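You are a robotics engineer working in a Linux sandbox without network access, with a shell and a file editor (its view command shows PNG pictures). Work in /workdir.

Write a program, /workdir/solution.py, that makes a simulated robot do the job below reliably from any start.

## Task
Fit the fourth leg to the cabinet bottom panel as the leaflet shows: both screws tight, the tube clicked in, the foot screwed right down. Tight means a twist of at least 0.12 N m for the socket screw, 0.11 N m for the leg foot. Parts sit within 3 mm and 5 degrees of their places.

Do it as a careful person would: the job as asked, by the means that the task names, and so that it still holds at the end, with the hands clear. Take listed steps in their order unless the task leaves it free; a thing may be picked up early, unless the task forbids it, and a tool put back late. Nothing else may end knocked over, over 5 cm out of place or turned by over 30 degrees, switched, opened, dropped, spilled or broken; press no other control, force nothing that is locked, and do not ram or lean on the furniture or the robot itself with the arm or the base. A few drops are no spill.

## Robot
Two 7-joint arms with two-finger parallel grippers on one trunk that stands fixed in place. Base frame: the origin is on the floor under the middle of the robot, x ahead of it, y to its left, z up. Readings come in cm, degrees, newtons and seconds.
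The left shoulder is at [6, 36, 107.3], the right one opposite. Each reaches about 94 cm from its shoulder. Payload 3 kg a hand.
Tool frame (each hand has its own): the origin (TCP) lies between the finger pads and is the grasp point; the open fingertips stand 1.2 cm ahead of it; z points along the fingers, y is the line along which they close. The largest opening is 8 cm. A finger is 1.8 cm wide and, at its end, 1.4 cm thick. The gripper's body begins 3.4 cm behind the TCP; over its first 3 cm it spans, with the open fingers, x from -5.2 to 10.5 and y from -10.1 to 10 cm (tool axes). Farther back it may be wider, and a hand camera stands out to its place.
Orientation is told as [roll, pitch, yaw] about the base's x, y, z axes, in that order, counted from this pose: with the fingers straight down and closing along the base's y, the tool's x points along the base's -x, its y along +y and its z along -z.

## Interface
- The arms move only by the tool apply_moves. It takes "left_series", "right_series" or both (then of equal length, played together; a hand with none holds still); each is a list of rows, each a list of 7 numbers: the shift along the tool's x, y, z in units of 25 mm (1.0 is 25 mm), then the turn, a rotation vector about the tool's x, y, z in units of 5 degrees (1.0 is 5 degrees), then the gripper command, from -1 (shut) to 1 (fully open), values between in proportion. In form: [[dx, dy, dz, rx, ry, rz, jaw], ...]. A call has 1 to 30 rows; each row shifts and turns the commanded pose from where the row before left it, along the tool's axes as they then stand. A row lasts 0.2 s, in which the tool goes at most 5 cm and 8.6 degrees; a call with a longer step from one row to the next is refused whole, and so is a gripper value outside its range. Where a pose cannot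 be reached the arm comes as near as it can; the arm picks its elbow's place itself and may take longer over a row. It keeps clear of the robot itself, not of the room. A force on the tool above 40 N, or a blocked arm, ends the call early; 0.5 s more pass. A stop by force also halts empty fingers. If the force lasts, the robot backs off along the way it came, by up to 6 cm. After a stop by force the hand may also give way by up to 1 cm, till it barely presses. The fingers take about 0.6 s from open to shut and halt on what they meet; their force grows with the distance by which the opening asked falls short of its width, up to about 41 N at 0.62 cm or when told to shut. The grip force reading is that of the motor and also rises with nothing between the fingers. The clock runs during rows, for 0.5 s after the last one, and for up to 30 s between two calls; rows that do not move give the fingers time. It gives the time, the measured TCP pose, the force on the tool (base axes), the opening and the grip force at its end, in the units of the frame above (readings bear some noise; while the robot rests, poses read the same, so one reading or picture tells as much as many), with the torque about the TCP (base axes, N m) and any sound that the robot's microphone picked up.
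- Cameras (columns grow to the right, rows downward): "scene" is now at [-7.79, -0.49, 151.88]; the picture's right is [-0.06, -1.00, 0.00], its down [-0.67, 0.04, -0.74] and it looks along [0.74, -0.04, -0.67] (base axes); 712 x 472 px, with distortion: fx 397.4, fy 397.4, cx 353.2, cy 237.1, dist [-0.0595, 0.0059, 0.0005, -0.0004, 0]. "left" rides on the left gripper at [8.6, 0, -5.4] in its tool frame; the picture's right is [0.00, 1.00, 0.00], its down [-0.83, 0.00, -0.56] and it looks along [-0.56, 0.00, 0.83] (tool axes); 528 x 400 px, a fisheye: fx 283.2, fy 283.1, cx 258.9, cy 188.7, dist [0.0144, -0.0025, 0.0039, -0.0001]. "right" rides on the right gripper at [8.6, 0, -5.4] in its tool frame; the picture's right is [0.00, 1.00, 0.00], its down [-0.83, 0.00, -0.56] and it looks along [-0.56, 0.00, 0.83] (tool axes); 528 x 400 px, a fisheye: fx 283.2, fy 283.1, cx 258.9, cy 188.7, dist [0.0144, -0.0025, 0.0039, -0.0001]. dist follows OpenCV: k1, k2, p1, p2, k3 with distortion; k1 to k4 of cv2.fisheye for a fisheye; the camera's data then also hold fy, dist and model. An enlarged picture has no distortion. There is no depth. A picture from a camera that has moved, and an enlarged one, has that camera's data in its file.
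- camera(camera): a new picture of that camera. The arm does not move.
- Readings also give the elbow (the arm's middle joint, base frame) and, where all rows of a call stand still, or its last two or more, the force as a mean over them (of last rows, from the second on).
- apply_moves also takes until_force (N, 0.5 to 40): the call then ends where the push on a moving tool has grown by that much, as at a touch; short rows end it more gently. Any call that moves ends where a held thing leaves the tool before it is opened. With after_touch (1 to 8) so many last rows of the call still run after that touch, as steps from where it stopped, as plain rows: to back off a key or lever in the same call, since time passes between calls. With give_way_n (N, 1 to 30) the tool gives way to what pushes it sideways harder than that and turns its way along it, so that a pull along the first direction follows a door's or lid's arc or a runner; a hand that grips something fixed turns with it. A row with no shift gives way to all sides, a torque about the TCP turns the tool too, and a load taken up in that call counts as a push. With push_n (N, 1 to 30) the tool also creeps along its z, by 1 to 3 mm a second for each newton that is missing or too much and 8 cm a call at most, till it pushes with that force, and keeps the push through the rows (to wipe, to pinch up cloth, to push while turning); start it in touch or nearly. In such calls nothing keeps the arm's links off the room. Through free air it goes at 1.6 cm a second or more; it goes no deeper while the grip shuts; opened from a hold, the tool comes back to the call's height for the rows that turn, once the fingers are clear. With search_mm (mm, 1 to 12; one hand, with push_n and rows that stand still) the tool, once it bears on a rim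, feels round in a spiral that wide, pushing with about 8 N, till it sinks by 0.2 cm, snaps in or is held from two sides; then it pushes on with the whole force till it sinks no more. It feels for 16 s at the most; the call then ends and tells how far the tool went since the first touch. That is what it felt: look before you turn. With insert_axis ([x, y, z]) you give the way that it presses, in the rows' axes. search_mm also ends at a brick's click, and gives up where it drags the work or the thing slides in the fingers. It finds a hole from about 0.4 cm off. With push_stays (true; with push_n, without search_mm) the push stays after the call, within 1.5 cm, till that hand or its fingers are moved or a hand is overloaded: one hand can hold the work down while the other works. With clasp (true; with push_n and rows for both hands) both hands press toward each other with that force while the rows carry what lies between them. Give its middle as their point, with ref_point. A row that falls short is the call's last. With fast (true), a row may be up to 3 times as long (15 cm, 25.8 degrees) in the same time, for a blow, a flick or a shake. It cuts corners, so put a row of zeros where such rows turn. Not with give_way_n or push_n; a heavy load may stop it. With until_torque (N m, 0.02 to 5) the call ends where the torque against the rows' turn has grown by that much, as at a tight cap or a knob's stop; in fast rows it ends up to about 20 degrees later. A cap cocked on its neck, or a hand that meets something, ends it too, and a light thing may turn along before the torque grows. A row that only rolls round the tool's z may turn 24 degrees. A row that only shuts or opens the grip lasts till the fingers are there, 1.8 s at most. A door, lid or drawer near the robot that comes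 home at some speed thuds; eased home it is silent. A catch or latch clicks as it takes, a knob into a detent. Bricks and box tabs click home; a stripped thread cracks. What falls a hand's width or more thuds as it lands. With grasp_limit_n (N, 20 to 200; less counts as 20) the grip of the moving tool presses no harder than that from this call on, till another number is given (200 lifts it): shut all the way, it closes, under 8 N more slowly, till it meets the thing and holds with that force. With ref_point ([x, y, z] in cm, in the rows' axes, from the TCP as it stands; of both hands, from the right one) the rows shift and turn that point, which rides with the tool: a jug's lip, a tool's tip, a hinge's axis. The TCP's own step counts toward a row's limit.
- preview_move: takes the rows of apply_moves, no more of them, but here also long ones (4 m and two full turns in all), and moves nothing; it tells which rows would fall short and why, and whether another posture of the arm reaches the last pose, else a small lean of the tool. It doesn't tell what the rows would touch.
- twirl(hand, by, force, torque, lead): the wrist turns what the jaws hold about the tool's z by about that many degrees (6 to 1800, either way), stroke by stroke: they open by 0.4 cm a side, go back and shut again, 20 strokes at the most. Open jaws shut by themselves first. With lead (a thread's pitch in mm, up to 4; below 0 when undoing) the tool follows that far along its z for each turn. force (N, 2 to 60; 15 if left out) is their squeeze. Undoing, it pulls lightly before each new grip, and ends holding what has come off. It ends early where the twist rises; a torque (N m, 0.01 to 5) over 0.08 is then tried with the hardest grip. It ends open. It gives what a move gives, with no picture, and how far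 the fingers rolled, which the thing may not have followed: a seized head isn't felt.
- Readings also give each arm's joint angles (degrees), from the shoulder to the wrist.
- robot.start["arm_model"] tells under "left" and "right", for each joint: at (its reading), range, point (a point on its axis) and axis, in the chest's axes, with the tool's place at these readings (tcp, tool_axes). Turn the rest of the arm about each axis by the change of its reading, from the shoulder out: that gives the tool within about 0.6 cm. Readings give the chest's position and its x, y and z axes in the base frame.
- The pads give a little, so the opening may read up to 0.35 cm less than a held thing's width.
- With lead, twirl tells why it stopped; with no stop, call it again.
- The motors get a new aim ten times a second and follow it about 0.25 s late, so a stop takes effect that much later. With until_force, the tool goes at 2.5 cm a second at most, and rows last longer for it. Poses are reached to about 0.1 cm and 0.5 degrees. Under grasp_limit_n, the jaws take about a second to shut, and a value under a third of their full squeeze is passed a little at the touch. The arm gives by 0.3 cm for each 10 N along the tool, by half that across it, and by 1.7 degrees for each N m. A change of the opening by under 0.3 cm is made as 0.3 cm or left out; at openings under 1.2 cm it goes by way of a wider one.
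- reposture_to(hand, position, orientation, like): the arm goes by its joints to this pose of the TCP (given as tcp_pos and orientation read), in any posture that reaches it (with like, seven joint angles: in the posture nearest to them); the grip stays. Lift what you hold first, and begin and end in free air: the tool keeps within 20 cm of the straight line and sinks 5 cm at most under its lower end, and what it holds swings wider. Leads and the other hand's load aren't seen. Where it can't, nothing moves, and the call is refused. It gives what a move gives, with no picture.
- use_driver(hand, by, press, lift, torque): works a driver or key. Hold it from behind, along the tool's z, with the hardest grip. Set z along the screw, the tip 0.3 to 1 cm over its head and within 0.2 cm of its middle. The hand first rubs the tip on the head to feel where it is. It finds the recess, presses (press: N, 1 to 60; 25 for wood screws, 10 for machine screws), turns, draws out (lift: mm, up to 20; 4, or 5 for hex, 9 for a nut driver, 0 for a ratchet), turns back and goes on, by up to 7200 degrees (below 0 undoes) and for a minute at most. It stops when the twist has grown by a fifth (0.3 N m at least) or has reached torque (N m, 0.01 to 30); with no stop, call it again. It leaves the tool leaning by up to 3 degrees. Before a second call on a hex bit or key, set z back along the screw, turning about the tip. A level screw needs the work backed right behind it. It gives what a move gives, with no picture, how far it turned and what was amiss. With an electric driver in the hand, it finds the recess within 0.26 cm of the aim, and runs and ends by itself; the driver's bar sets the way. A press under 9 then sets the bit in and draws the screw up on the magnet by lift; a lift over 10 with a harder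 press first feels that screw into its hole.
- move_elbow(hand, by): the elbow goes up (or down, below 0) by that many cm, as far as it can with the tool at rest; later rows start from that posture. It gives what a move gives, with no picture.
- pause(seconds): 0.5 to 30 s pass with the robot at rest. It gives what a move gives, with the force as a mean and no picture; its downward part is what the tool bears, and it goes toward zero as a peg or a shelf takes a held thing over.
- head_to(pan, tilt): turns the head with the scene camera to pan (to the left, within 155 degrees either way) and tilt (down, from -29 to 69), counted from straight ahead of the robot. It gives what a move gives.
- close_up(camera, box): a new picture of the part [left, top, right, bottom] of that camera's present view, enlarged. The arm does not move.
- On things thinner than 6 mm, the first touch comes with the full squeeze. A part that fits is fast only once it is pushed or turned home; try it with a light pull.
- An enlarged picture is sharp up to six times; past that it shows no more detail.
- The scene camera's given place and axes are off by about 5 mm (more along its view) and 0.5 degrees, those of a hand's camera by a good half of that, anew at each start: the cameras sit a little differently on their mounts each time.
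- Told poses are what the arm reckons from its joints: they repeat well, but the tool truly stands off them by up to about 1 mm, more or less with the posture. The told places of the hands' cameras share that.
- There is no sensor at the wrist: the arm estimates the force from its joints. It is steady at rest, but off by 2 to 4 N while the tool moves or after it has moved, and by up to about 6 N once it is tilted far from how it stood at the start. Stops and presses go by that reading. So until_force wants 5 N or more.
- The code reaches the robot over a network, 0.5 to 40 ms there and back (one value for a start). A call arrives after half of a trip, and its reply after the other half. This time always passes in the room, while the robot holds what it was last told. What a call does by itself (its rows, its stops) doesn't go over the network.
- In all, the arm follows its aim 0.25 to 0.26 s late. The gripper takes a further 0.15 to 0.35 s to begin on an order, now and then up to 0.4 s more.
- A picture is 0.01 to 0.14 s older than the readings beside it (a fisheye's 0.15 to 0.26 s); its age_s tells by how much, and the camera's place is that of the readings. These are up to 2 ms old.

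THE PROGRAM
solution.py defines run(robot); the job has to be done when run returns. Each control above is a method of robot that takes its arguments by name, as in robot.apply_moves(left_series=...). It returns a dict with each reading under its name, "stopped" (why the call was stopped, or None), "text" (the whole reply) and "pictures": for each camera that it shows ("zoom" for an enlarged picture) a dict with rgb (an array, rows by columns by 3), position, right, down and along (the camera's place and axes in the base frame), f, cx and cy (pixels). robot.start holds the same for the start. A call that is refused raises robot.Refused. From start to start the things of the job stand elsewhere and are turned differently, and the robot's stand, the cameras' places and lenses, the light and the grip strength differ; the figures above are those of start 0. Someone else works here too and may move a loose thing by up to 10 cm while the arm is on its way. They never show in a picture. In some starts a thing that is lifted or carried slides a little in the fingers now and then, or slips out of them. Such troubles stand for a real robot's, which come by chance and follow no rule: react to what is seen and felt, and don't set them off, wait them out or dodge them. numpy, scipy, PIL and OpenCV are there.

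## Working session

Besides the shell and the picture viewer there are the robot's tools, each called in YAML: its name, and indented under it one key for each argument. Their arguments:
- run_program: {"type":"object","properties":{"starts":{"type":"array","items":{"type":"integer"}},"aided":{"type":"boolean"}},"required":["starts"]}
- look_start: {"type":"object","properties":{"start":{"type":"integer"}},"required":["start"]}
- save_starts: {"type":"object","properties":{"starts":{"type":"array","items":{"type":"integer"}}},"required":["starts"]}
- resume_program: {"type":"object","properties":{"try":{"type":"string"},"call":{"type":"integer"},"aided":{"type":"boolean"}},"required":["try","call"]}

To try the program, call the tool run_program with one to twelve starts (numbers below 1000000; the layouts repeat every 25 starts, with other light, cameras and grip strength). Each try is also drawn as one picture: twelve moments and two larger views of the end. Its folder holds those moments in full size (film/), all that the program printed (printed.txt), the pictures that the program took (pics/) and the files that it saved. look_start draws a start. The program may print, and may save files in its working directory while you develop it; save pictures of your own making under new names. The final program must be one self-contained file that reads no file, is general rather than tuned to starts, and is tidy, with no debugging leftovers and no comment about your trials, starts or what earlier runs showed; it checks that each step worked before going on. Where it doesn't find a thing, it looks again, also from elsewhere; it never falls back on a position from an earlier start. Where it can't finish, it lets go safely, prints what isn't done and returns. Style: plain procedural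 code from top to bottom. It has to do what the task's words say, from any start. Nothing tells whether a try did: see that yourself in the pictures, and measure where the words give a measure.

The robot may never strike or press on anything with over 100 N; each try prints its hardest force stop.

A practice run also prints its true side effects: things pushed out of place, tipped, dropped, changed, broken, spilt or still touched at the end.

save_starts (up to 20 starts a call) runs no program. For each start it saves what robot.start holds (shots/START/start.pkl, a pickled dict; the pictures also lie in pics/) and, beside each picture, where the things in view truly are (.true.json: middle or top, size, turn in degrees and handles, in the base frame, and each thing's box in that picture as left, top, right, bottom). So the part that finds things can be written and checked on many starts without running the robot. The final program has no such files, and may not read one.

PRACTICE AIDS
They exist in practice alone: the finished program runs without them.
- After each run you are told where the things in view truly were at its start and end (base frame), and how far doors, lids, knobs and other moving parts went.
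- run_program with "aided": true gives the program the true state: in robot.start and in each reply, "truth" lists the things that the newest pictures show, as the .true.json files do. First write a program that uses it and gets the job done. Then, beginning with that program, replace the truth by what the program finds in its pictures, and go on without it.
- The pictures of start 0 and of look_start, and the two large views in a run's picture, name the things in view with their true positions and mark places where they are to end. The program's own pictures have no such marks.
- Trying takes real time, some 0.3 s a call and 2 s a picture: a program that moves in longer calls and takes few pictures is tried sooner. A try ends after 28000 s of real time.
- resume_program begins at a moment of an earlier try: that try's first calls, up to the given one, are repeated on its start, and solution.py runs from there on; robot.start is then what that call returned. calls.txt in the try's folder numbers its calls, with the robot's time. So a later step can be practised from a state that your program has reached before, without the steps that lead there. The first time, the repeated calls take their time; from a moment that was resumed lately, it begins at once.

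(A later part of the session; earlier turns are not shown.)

```bash
cd /workdir && wc -l src/*.py && cat src/a_shapes.py src/b_vision.py
```

```text
  200 src/a_shapes.py
  368 src/b_vision.py
  280 src/c_motion.py
  327 src/d_looking.py
  319 src/e_handling.py
  392 src/f_job.py
 1886 total
"""Fit the fourth levelling leg to the cabinet bottom panel.

The left hand assembles: socket, two screws, tube, foot. The right hand fetches what the
left one cannot reach. Things are found by fitting their shapes to the pictures.
Lengths are in cm and angles in degrees; a pose is a 4 x 4 matrix in the base frame.
"""
import functools
import heapq
import itertools

import cv2
import numpy as np
from scipy.optimize import least_squares, minimize
from scipy.spatial.transform import Rotation

# ---------------------------------------------------------------- poses

X, Y, Z = np.eye(3)
inv = np.linalg.inv
norm = np.linalg.norm


def unit(vector):
    return np.asarray(vector, float) / max(norm(vector), 1e-9)


def shift(x=0.0, y=0.0, z=0.0):
    pose = np.eye(4)
    pose[:3, 3] = x, y, z
    return pose


def turn(axis, angle=1.0):
    """Turn about the axis by the angle times the axis' length."""
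    pose = np.eye(4)
    pose[:3, :3] = cv2.Rodrigues(np.radians(angle) * np.asarray(axis, float))[0]
    return pose


def turn_vector(pose):
    return np.degrees(Rotation.from_matrix(pose[:3, :3]).as_rotvec())


def swing(source, target):
    """The smallest turn that takes one direction to another."""
    return turn(unit(np.cross(source, target)), angle_between(source, target))


def angle_between(a, b):
    return np.degrees(np.arctan2(norm(np.cross(a, b)), np.dot(a, b)))


def apply(pose, points):
    return np.asarray(points) @ pose[:3, :3].T + pose[:3, 3]


def about(point, motion):
    """The motion, taken about the given point instead of the origin."""
    return shift(*point) @ motion @ shift(*-np.asarray(point))


def heading(vector):
    return np.degrees(np.arctan2(vector[1], vector[0]))


def wrap(angle, period=360):
    return (angle + period / 2) % period - period / 2


def distance(a, b):
    return norm(a[:3, 3] - b[:3, 3])


def turn_between(a, b):
    return norm(turn_vector(inv(a) @ b))


def grid(x_range, y_range, step):
    return np.mgrid[x_range[0]:x_range[1]:step, y_range[0]:y_range[1]:step].reshape(2, -1).T


# ---------------------------------------------------------------- shapes

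TABLE = 74.0
PANEL_TOP = 1.9
SEAT = shift(12.2, -8.75, PANEL_TOP)          # the free socket's place on the panel
FITTED = [(-12.2, -8.75), (-12.2, 8.75), (12.2, 8.75)]
PEG_HOLES = [(0, -1.2, 0), (0, 1.2, 0)]
SCREW_HOLES = [(-3.3, 0, 0), (3.3, 0, 0)]
SCREW_STANDS = [(-2.5, 0, 2.2), (2.5, 0, 2.2)]  # where the screws' tips are in their block
PEG, PLATE, BOSS = 0.9, 0.5, 2.6              # heights of the socket, from the underside of its plate
TUBE_LENGTH, FOOT_HEIGHT, SCREW_LENGTH, DRIVER_LENGTH = 7.5, 4.1, 2.1, 22.0
THREAD_LENGTH = 1.8
TUBE_TOP = PLATE + TUBE_LENGTH                # heights of a fitted leg over the panel
LEG_HEIGHT = TUBE_TOP + FOOT_HEIGHT - THREAD_LENGTH


def slab(colour, length, width, bottom, top, corner=0.0, x=0.0, y=0.0):
    """A box with rounded upright edges, with points on its edges and points inside it."""
    middle = np.array([x, y, (bottom + top) / 2])
    half = np.array([length, width, top - bottom]) / 2
    rim = []
    for quarter, signs in enumerate(((1, 1), (-1, 1), (-1, -1), (1, -1))):
        for angle in np.linspace(0, np.pi / 2, 7 if corner else 1) + quarter * np.pi / 2:
            rim.append((half[:2] - corner) * signs + corner * np.array([np.cos(angle), np.sin(angle)]))
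    edges = np.array([(*point, z) for point in rim for z in (-half[2], half[2])])
    steps = [np.linspace(-1, 1, int(min(2 + size / 1.5, 7))) * max(size - 0.25 - 0.3 * corner, 0) for size in half]
    inner = np.unique(list(itertools.product(*steps)), axis=0)
    return dict(colour=colour, middle=middle, half=half, corner=corner, outline=edges + middle, inner=inner + middle)


def rod(colour, diameter, bottom, top, x=0.0, y=0.0):
    return slab(colour, diameter, diameter, bottom, top, diameter / 2, x, y)


def board(side, face, length, width, height):
    return [slab(side, length, width, 0, height), slab(face, length, width, height - 0.01, height)]


def leg(x=0.0, y=0.0, z=0.0):
    """Plate, boss, tube and foot of a fitted leg."""
    return [slab('black', 8.8, 4.8, z, z + PLATE, 0.8, x, y), rod('black', 4.1, z + PLATE, z + BOSS, x, y),
            rod('any', 3.4, z + BOSS, z + TUBE_TOP, x, y), rod('black', 5.1, z + LEG_HEIGHT - 1.2, z + LEG_HEIGHT, x, y)]


# Each thing is a list of parts, stacked along its z. The socket's origin is under its
# plate, the driver's and the screw's at the tip, the foot's at the end of its stud. The tube's
# origin is its middle, and its z points to the countersunk end, which takes the foot.
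SHAPES = {
    'panel': board('any', 'white', 37, 28, PANEL_TOP) + [part for x, y in FITTED for part in leg(x, y, PANEL_TOP)],
    'driver': [rod('any', 0.6, 0, 8), rod('any', 3.0, 8, 11), slab('red', 4.1, 4.1, 11.1, DRIVER_LENGTH - 0.2, 0.7)],
    'tool block': board('wood', 'lit wood', 10.5, 7, 7),
    'parts block': board('wood', 'lit wood', 22, 6, 3),
    'screw block': board('wood', 'lit wood', 10, 5, 3),
    'screwdriver': [rod('any', 0.6, -15.7, -4.7), rod('orange', 2.5, -5.3, -3.3),
                    rod('orange', 2.9, 3.1, 4.7), rod('black', 3.1, -3.3, 3.1)],
    'socket': leg()[:2],
    'foot': [rod('black', 2.1, 0, THREAD_LENGTH), rod('black', 2.9, THREAD_LENGTH, 2.9),
             rod('black', 5.1, 2.9, FOOT_HEIGHT)],
    'tube': [rod('grey', 3.4, -TUBE_LENGTH / 2, TUBE_LENGTH / 2)],
    'screw': [rod('steel', 0.38, 0, 0.15), rod('steel', 0.57, 0.15, 1.6),
              rod('steel', 1.05, 1.6, 1.95), rod('steel', 0.87, 1.95, SCREW_LENGTH)],
}

# The end of the driver, with its point.
BIT = [rod('any', 0.55, 0.8, 2.5), rod('any', 0.65, 2.5, 4.0)]
BIT[0]['outline'] = np.vstack([BIT[0]['outline'], (0, 0, 0)])

# The edges, as radius and depth, that show on the tube's two ends.
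COUNTERSUNK_END = [(1.7, 0), (1.28, 0), (1.175, 0.12)]
CHAMFERED_END = [(1.6, 0), (1.175, 0)]

# The ways in which each thing rests on a level top, before it is turned about the upright and shifted.
LEVEL = np.eye(4)
STANCES = {
    'panel': [LEVEL],
    'driver': [shift(z=0.6)],
    'tool block': [LEVEL],
    'parts block': [LEVEL],
    'screw block': [LEVEL],
    'screwdriver': [shift(z=1.5) @ turn(Y, 90)],
    'socket': [shift(z=0.95) @ turn(Y, 12.5)],
    'foot': [LEVEL, shift(x=-2, z=0.85) @ turn(Y, 60), shift(z=FOOT_HEIGHT) @ turn(Y, 180)],
    'tube': [shift(z=1.7) @ turn(Y, 90), shift(z=TUBE_LENGTH / 2)],
}


def outline(parts, pose=LEVEL):
    return apply(pose, np.vstack([part['outline'] for part in parts]))


def middle(parts, pose=LEVEL):
    points = outline(parts)
    return apply(pose, (points.min(0) + points.max(0)) / 2)


def skin(parts, step=1.7):
    """Points spread over the parts' surfaces."""
    points = []
    for part in parts:
        half, corner = part['half'], part['corner']
        box = np.array(list(itertools.product(*[np.linspace(-size, size, int(2 * size / step) + 2) for size in half])))
        box = box[np.isclose(np.abs(box), half).any(1)]
        core = np.clip(box[:, :2], corner - half[:2], half[:2] - corner)
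        beyond = box[:, :2] - core
        box[:, :2] = core + beyond * corner / np.maximum(norm(beyond, axis=1, keepdims=True), corner + 1e-9)
        points.append(box + part['middle'])
    return np.vstack(points)


def gaps(points, parts, pose):
    """Each point's distance from the parts; below zero inside them."""
    local = apply(inv(pose), points)[:, None]
    corners = np.array([part['corner'] for part in parts])
    out = np.abs(local - [part['middle'] for part in parts]) - [part['half'] for part in parts]
    x, y, z = out[..., 0] + corners, out[..., 1] + corners, out[..., 2]
    side = np.hypot(np.maximum(x, 0), np.maximum(y, 0)) + np.minimum(np.maximum(x, y), 0) - corners
    return (np.hypot(np.maximum(side, 0), np.maximum(z, 0)) + np.minimum(np.maximum(side, z), 0)).min(1)


# ---------------------------------------------------------------- pictures

def camera_pose(picture):
    pose = shift(*picture['position'])
    pose[:3, :3] = Rotation.from_matrix(np.transpose([picture[key] for key in ('right', 'down', 'along')])).as_matrix()
    return pose


def project(view, points):
    local = (np.asarray(points) - view['pose'][:3, 3]) @ view['pose'][:3, :3]
    return local[..., :2] / np.maximum(local[..., 2:], 0.5) * view['f'] + view['centre']


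def back_project(view, pixels, height):
    """The points at that height which show at the pixels."""
    flat = (np.atleast_2d(pixels) - view['centre']) / view['f']
    rays = np.c_[flat, np.ones(len(flat))] @ view['pose'][:3, :3].T
    eye = view['pose'][:3, 3]
    return eye + rays * ((height - eye[2]) / np.minimum(rays[:, 2:], -1e-3))


def in_picture(view, points, border=0):
    pixels = project(view, points)
    return np.all((pixels >= border) & (pixels < np.array(view['light'].shape[::-1]) - 1 - border), axis=-1)


def make_view(picture):
    """An enlarged picture with its camera: grey values, and logarithms of brightness and of two colour ratios."""
    rgb = cv2.GaussianBlur(picture['rgb'].astype(np.float32), (0, 0), 1.0)
    colour = np.log(rgb + 4)
    return dict(pose=camera_pose(picture), f=picture['f'], centre=np.array([picture['cx'], picture['cy']]),
                grey=rgb.mean(2), hidden=np.zeros(rgb.shape[:2], bool),
                light=colour.mean(2), warm=colour[..., 0] - colour[..., 2], red=colour[..., 0] - colour[..., 1])


def sample(image, pixels):
    pixels = np.asarray(pixels, np.float32)
    flat = pixels.reshape(-1, pixels.shape[-2], 2)
    values = cv2.remap(np.asarray(image, np.float32), flat, None, cv2.INTER_LINEAR, borderMode=cv2.BORDER_REPLICATE)
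    return values.reshape(pixels.shape[:-1])


def pixels_per_cm(view, point):
    return view['f'] / ((point - view['pose'][:3, 3]) @ view['pose'][:3, 2])


def above(values, level, softness):
    return np.clip((values - level) / softness, -1, 1)


def colour_evidence(view):
    """For each colour, how much each pixel speaks for it (1) or against it (-1).

    Colours are judged against the blue table top, which takes out the light's strength and cast.
    """
    smooth = cv2.blur(view['warm'], (7, 7))
    lit = (view['light'] > np.median(view['light']) - 0.7) & ~view['hidden']
    blue = lit & (smooth < np.percentile(smooth[lit], 4) + 0.08)
    light, warm, red = (view[key] - np.median(view[key][blue]) for key in ('light', 'warm', 'red'))
    table = np.minimum(-above(cv2.blur(warm, (3, 3)), 0.115, 0.05), above(light, -1.3, 0.2))
    plain = np.minimum(-table, np.maximum(-above(warm, 0.52, 0.1), -above(light, -1.3, 0.2)))
    tinted = above(warm, 0.58, 0.1)
    wood = np.minimum(tinted, -above(red, 0.56, 0.06))
    evidence = {
        'white': np.minimum(plain, above(light, 0.42, 0.1)),
        'grey': np.minimum.reduce([plain, -above(light, 0.5, 0.1), np.maximum(above(light, -0.45, 0.15), 0.6)]),
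        'black': np.minimum(plain, -above(light, -0.15, 0.15)),
        'wood': np.minimum(wood, 0.7 - 0.3 * above(light, 0.1, 0.15)),
        'lit wood': np.minimum(wood, 0.5 + 0.5 * above(light, 0.1, 0.15)),
        'orange': np.minimum.reduce([tinted, above(red, 0.5, 0.05), -above(red, 1.0, 0.1)]),
        'red': above(red, 1.0, 0.15),
        'steel': np.minimum(-tinted, above(light, -0.3, 0.2)),
    }
    # Another thing may stand in front, so only bare table speaks fully against a colour.
    evidence = {key: np.maximum(value, -0.65 - 0.35 * table) for key, value in evidence.items()}
    evidence.update(any=-0.3 * table, table=table)
    return {key: value * ~view['hidden'] for key, value in evidence.items()}


def paint(view, parts, pose):
    """The picture region that the parts cover, and for each of its pixels the number of the part."""
    outlines = [project(view, apply(pose, part['outline'])) for part in parts]
    size = view['light'].shape[::-1]
    low = np.clip(np.min([points.min(0) for points in outlines], 0), 0, np.subtract(size, 1)).astype(int)
    high = np.clip(np.max([points.max(0) for points in outlines], 0) + 2, low + 1, size).astype(int)
    labels = np.zeros((high - low)[::-1], np.uint8)
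    eye = (view['pose'][:3, 3] - pose[:3, 3]) @ pose[:3, 2]
    for index in np.argsort([-abs(part['middle'][2] - eye) for part in parts]):
        hull = cv2.convexHull(np.round(np.clip(outlines[index] - low, -3e4, 3e4) * 16).astype(np.int32))
        cv2.fillConvexPoly(labels, hull, int(index) + 1, shift=4)
    return (slice(low[1], high[1]), slice(low[0], high[0])), labels


def agreement(view, evidence, parts, pose):
    """The evidence summed over the shape's picture, and the area that this picture has."""
    region, labels = paint(view, parts, pose)
    total = area = 0.0
    for number, part in enumerate(parts, 1):
        mask = (labels == number).view(np.uint8)
        count = cv2.countNonZero(mask)
        total += count * cv2.mean(evidence[part['colour']][region], mask)[0]
        area += count * (part['colour'] != 'any')
    return total, max(area, 1.0)


def silhouette(view, parts, pose, margin=0):
    region, labels = paint(view, parts, pose)
    mask = np.zeros(view['light'].shape, np.uint8)
    mask[region] = labels > 0
    return cv2.dilate(mask, np.ones((2 * margin + 1,) * 2, np.uint8)) > 0


def refine(view, evidence, parts, posed, steps, tolerance=0.02, stiffness=0.0):
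    """Fit the shape, whose pose is posed(values). Gives the pose and the share of it that agrees."""
    steps = np.array(steps, float)
    area = agreement(view, evidence, parts, posed(0 * steps))[1]

    def misfit(values):
        return stiffness * values @ values - agreement(view, evidence, parts, posed(values * steps))[0] / area

    values = 0 * steps
    for size in (1.0, 0.3):
        simplex = values + size * np.vstack([0 * steps, np.eye(len(steps))])
        values = minimize(misfit, values, method='Nelder-Mead', options=dict(
            initial_simplex=simplex, xatol=tolerance, fatol=1.0, maxfev=60 * len(steps))).x
    total, area = agreement(view, evidence, parts, posed(values * steps))
    return posed(values * steps), total / area


def slid(pose):
    """The poses that a thing takes when it is shifted and turned on a level top."""
    return lambda values: shift(*values[:2]) @ about(pose[:3, 3], turn(Z, values[2])) @ pose


def refine_standing(view, evidence, name, pose):
    extent = np.ptp(outline(SHAPES[name], pose), axis=0)[:2].max()
    return refine(view, evidence, SHAPES[name], slid(pose), (0.8, 0.8, 100 / extent), tolerance=0.05)


def search(view, evidence, name, rests):
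    """Try the thing in all headings, for each stance at its spots, and refine the best tries."""
    parts = [part for part in SHAPES[name] if part['colour'] != 'any']
    main = max(parts, key=lambda part: len(part['inner']))
    limit = np.array(view['light'].shape[::-1]) - 1

    def votes(part, pose, spots):
        pixels = project(view, spots[:, None] + apply(pose, part['inner']))
        inside = np.all((pixels >= 0) & (pixels <= limit), axis=-1)
        pixels = np.clip(pixels, 0, limit).astype(int)
        return evidence[part['colour']][pixels[..., 1], pixels[..., 0]] * inside

    fits = []
    for stance, spots in rests:
        spots = spots[np.mean(votes(main, stance, spots) > 0, axis=1) > 0.15]
        tries = []
        for yaw in range(0, 360, 12) if len(spots) else ():
            pose = turn(Z, yaw) @ stance
            scores = np.hstack([votes(part, pose, spots) for part in parts]).mean(1)
            tries += [shift(*spot) @ pose for spot in spots[np.argsort(-scores)[:4]]]
        chosen = []
        for pose in sorted(tries, key=lambda pose: -agreement(view, evidence, SHAPES[name], pose)[0]):
            if len(chosen) < 4 and all(distance(pose, other) > 3 or turn_between(pose, other) > 40 for other in chosen):
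                chosen.append(pose)
        fits += [refine_standing(view, evidence, name, pose) for pose in chosen]
    return max(fits, default=(None, -1.0), key=lambda fit: agreement(view, evidence, SHAPES[name], fit[0])[0])


def explain(view, evidence, name, pose):
    """Take the pixels that a thing accounts for out of the evidence for other things."""
    parts = SHAPES[name][2:] if name == 'panel' else SHAPES[name]
    for colour in {part['colour'] for part in parts}:
        mask = silhouette(view, [part for part in parts if part['colour'] == colour], pose, 2)
        for key in ('wood', 'lit wood') if 'wood' in colour else ('grey', 'black', 'orange'):
            evidence[key][mask] = np.minimum(evidence[key][mask], -0.2)


def rim_points(view, parts, pose):
    """Points on the shape's visible outline, in its own frame, and the outward way at each in the picture."""
    points, normals = [], []
    for part in parts:
        pixels = project(view, apply(pose, part['outline']))
        ring = cv2.convexHull(pixels.astype(np.float32), returnPoints=False).ravel()
        for start, end in zip(ring, np.roll(ring, -1)):
            edge = pixels[end] - pixels[start]
            count = int(norm(edge) / 6 + 0.7)
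            for share in (np.arange(count) + 0.5) / max(count, 1):
                points.append(part['outline'][start] * (1 - share) + part['outline'][end] * share)
                normals.append(unit([edge[1], -edge[0]]))
    points, normals = np.array(points), np.array(normals)
    covered = silhouette(view, parts, pose) | view['hidden']
    beside = project(view, apply(pose, points)) + 3 * normals
    visible = in_picture(view, apply(pose, points), 8) & (sample(covered, beside) < 0.5)
    return points[visible], normals[visible]


def fit_outline(view, parts, posed, spreads, reaches=(0.6, 0.25, 0.1)):
    """Fit a shape's outline to the edges of something dark on a light ground.

    The pose is posed(values), and the values are expected within their spreads. One more value is the
    width by which all edges seem to lie too far out. Gives the pose and the share of the outline that is on an edge.
    """
    spreads = np.r_[spreads, 0.03]
    values = np.zeros(len(spreads))
    scale = pixels_per_cm(view, middle(parts, posed(values)))
    for reach in reaches:
        points, normals = rim_points(view, parts, posed(values))
        if len(points) < 12:
            return posed(values), 0.0
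        pixels = project(view, apply(posed(values), points))
        offsets = np.arange(-int(reach * scale) - 2, int(reach * scale) + 3)
        slopes = np.gradient(sample(view['grey'], pixels[:, None] + offsets[:, None] * normals[:, None]), axis=1)
        peaks = np.maximum(slopes - 0.7 * slopes.max(1, keepdims=True), 0)
        peaks *= np.abs(offsets - offsets[slopes.argmax(1), None]) < 5
        edges = pixels + normals * (peaks @ offsets / (peaks.sum(1) + 1e-6))[:, None]
        strong = slopes.max(1) > max(0.25 * np.percentile(slopes.max(1), 80), 1.0)

        def misses(values):
            return np.sum((project(view, apply(posed(values), points)) - edges) * normals, axis=1)[strong] / scale + values[-1]

        def residuals(values):
            bounded = np.arctan(misses(values) / (0.15 * reach)) * 0.15 * reach
            return np.r_[bounded / (0.004 * np.sqrt(len(points))), values / spreads]

        values = least_squares(residuals, values, x_scale=spreads).x
    return posed(values), np.sum(np.abs(misses(values)) < 0.04) / len(points)


def find_tip(view, pose):
    """Lay the outline of the driver's bit on its faint edges. Gives the tip's place and the mean contrast."""
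    points, normals = rim_points(view, BIT, pose)
    shifts = grid((-1.6, 1.6), (-1.6, 1.6), 0.02) * pixels_per_cm(view, pose[:3, 3])
    spots = project(view, apply(pose, points)) + shifts[:, None]
    contrast = sample(view['light'], spots + 3 * normals) - sample(view['light'], spots - 3 * normals)
    contrast = np.clip(contrast, -0.1, 0.1).mean(1)
    return back_project(view, project(view, pose[:3, 3]) + shifts[contrast.argmax()], pose[2, 3])[0], contrast.max()


def fit_tube_end(view, end, rings):
    """Lay the tube's flanks and the rings (radius, depth) of one end on the picture's edges. Gives their mean contrast."""
    eye = apply(inv(end), view['pose'][:3, 3])
    facing = np.arctan2(eye[1], eye[0])
    points, ways = [], []
    for (radius, depth), angle in itertools.product(rings, np.radians(np.arange(0, 360, 6))):
        if not depth or np.cos(angle) < -0.3:
            points.append([radius * np.cos(facing + angle), radius * np.sin(facing + angle), -depth])
            ways.append([-np.sin(facing + angle), np.cos(facing + angle), 0])
    for side, depth in itertools.product((-1, 1), np.arange(0.3, 2.3, 0.07)):
        angle = facing + side * np.arccos(min(1.7 / norm(eye[:2]), 1))
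        points.append([1.7 * np.cos(angle), 1.7 * np.sin(angle), -depth])
        ways.append(Z)
    along = project(view, apply(end, np.add(points, 0.01 * np.array(ways)))) - project(view, apply(end, points))
    normals = along[:, ::-1] * [1, -1] / norm(along, axis=1, keepdims=True)
    scale = pixels_per_cm(view, end[:3, 3])

    def contrast(images, pixels, reach):
        light, warm = (sample(image, pixels + reach * normals) - sample(image, pixels - reach * normals) for image in images)
        return np.tanh(np.hypot(light, 2 * warm) / 0.15).mean(-1)

    def pixels(values):
        return project(view, apply(shift(*view['pose'][:3, :3] @ values[:3]) @ end @ turn([*values[3:], 0], 10), points))

    values, best = np.zeros(5), 0.0
    for reach in (0.06, 0.035, 0.02):
        images = [cv2.GaussianBlur(view[key], (0, 0), 0.6 * reach * scale) for key in ('light', 'warm')]
        if not best:
            shifts = grid((-1.3, 1.3), (-1.3, 1.3), 0.04)
            values[:2] = shifts[contrast(images, pixels(values) + scale * shifts[:, None], reach * scale).argmax()]
        simplex = values + reach * np.vstack([np.zeros(5), np.diag([1, 1, 6, 3, 3])])
        fit = minimize(lambda values: -contrast(images, pixels(values), reach * scale), values,
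                       method='Nelder-Mead', options=dict(initial_simplex=simplex, xatol=0.003, fatol=1.0))
        values, best = fit.x, -fit.fun
    return best


def find_holes(view, expected):
    """The seat's pose and the pixels of its four holes, or None. The pose is headed like the expected one."""
    height = expected[2, 3]
    size = int(1.8 * pixels_per_cm(view, expected[:3, 3])) | 1
    white = cv2.morphologyEx(view['grey'], cv2.MORPH_CLOSE, np.ones((size, size), np.uint8))
    dark = (view['grey'] < 0.65 * white) & (white > 0.5 * white.max()) & ~view['hidden']
    pegs, pilots = [], []
    for contour in cv2.findContours(dark.astype(np.uint8), cv2.RETR_LIST, cv2.CHAIN_APPROX_NONE)[0]:
        rim = back_project(view, contour[:, 0], height)
        moments = cv2.moments(rim[:, :2].astype(np.float32))
        diameter = 2 * np.sqrt(moments['m00'] / np.pi)
        if 0.35 < diameter < 1.35:
            centre = np.array([moments['m10'] / moments['m00'], moments['m01'] / moments['m00'], height])
            if norm(rim - centre, axis=1).max() < 0.65 * diameter:
                (pegs if diameter > 0.8 else pilots).append(centre)
    for pair, ends in itertools.product(itertools.permutations(pegs, 2), itertools.permutations(pilots, 2)):
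        holes = np.array(pair + ends)
        seat = shift(*holes.mean(0)) @ turn(Z, heading(ends[1] - ends[0]))
        if turn_between(seat, expected) < 90 and np.abs(apply(seat, PEG_HOLES + SCREW_HOLES) - holes).max() < 0.25:
            return seat, project(view, holes)
    return None


# ---------------------------------------------------------------- what is where

PLACES = {}                                   # pose of each loose thing that no hand holds
HELD = {}                                     # hand: name of the thing and its pose in the tool frame
FALLEN = {}                                   # where each thing last was that slipped out of a hand
HOMES = {}                                    # where the things belong that have to go back
DONE = []                                     # the finished parts of the job
EDGES = {}                                    # the table top's near, right and left edge
BACK_EDGE = 101.0                             # the leaflet stands behind this
SEARCH_ORDER = [['panel'], ['driver'], ['tool block'], ['parts block'], ['screw block'],
                ['socket'], ['screwdriver'], ['foot', 'tube']]
THINGS = sum(SEARCH_ORDER, [])


def seat():
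    return PLACES['panel'] @ SEAT


def on_table(points, margin):
    x, y = np.asarray(points)[..., 0], np.asarray(points)[..., 1]
    return ((x > EDGES['near'] + margin) & (x < BACK_EDGE)
            & (y > EDGES['right'] + margin) & (y < EDGES['left'] - margin))


def table_evidence(view):
    """Colour evidence without the floor, the walls and the leaflet."""
    evidence = colour_evidence(view)
    rows, columns = np.indices(view['light'].shape)
    ground = back_project(view, np.c_[columns.ravel(), rows.ravel()], TABLE)
    if not EDGES:
        bare = cv2.erode(evidence['table'], np.ones((5, 5))).ravel() > 0.5
        (near, right, _), (_, left, _) = np.percentile(ground[bare], (0.1, 99.9), axis=0)
        EDGES.update(near=near, right=right, left=left)
    outside = ~on_table(ground, -1.0).reshape(rows.shape)
    for key in ('white', 'grey', 'black', 'wood', 'lit wood', 'orange'):
        evidence[key][outside] = np.minimum(evidence[key][outside], -0.2)
    return evidence


def possible_rests(name, near, radius):
    """The stances in which the thing could be, each with the spots where it could be so."""
    spots = grid((EDGES['near'], BACK_EDGE), (EDGES['right'], EDGES['left']), 1.4)
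    spots = np.c_[spots, np.full(len(spots), TABLE)]
    if name == 'tool block' and 'driver' in PLACES:
        near, radius = PLACES['driver'][:3, 3], 3.5
    if near is not None:
        spots = spots[norm(spots[:, :2] - near[:2], axis=1) < radius]
    if name in ('socket', 'foot', 'tube') and 'panel' in PLACES:
        spots[gaps(spots, SHAPES['panel'], PLACES['panel']) <= 0.01, 2] += PANEL_TOP
    if name == 'socket' and 'parts block' in PLACES:
        raised = gaps(spots, SHAPES['parts block'], PLACES['parts block'])
        return [(LEVEL, spots[raised < 1] + 3 * Z), (STANCES[name][0], spots[raised > 4])]
    return [(stance, spots) for stance in STANCES[name]]


def seek(view, evidence, names, near=None, radius=np.inf):
    """Search for things that may be taken for each other. Gives the poses that explain the picture best."""
    results = []
    for order in itertools.permutations(names):
        rest = {key: value.copy() for key, value in evidence.items()}
        found, total = {}, 0.0
        for name in order:
            pose, share = search(view, rest, name, possible_rests(name, near, radius))
            if share > 0.25:
                found[name] = pose
                total += agreement(view, rest, SHAPES[name], pose)[0]
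                explain(view, rest, name, pose)
        results.append((total, found))
    return max(results, key=lambda result: result[0])[1]
```

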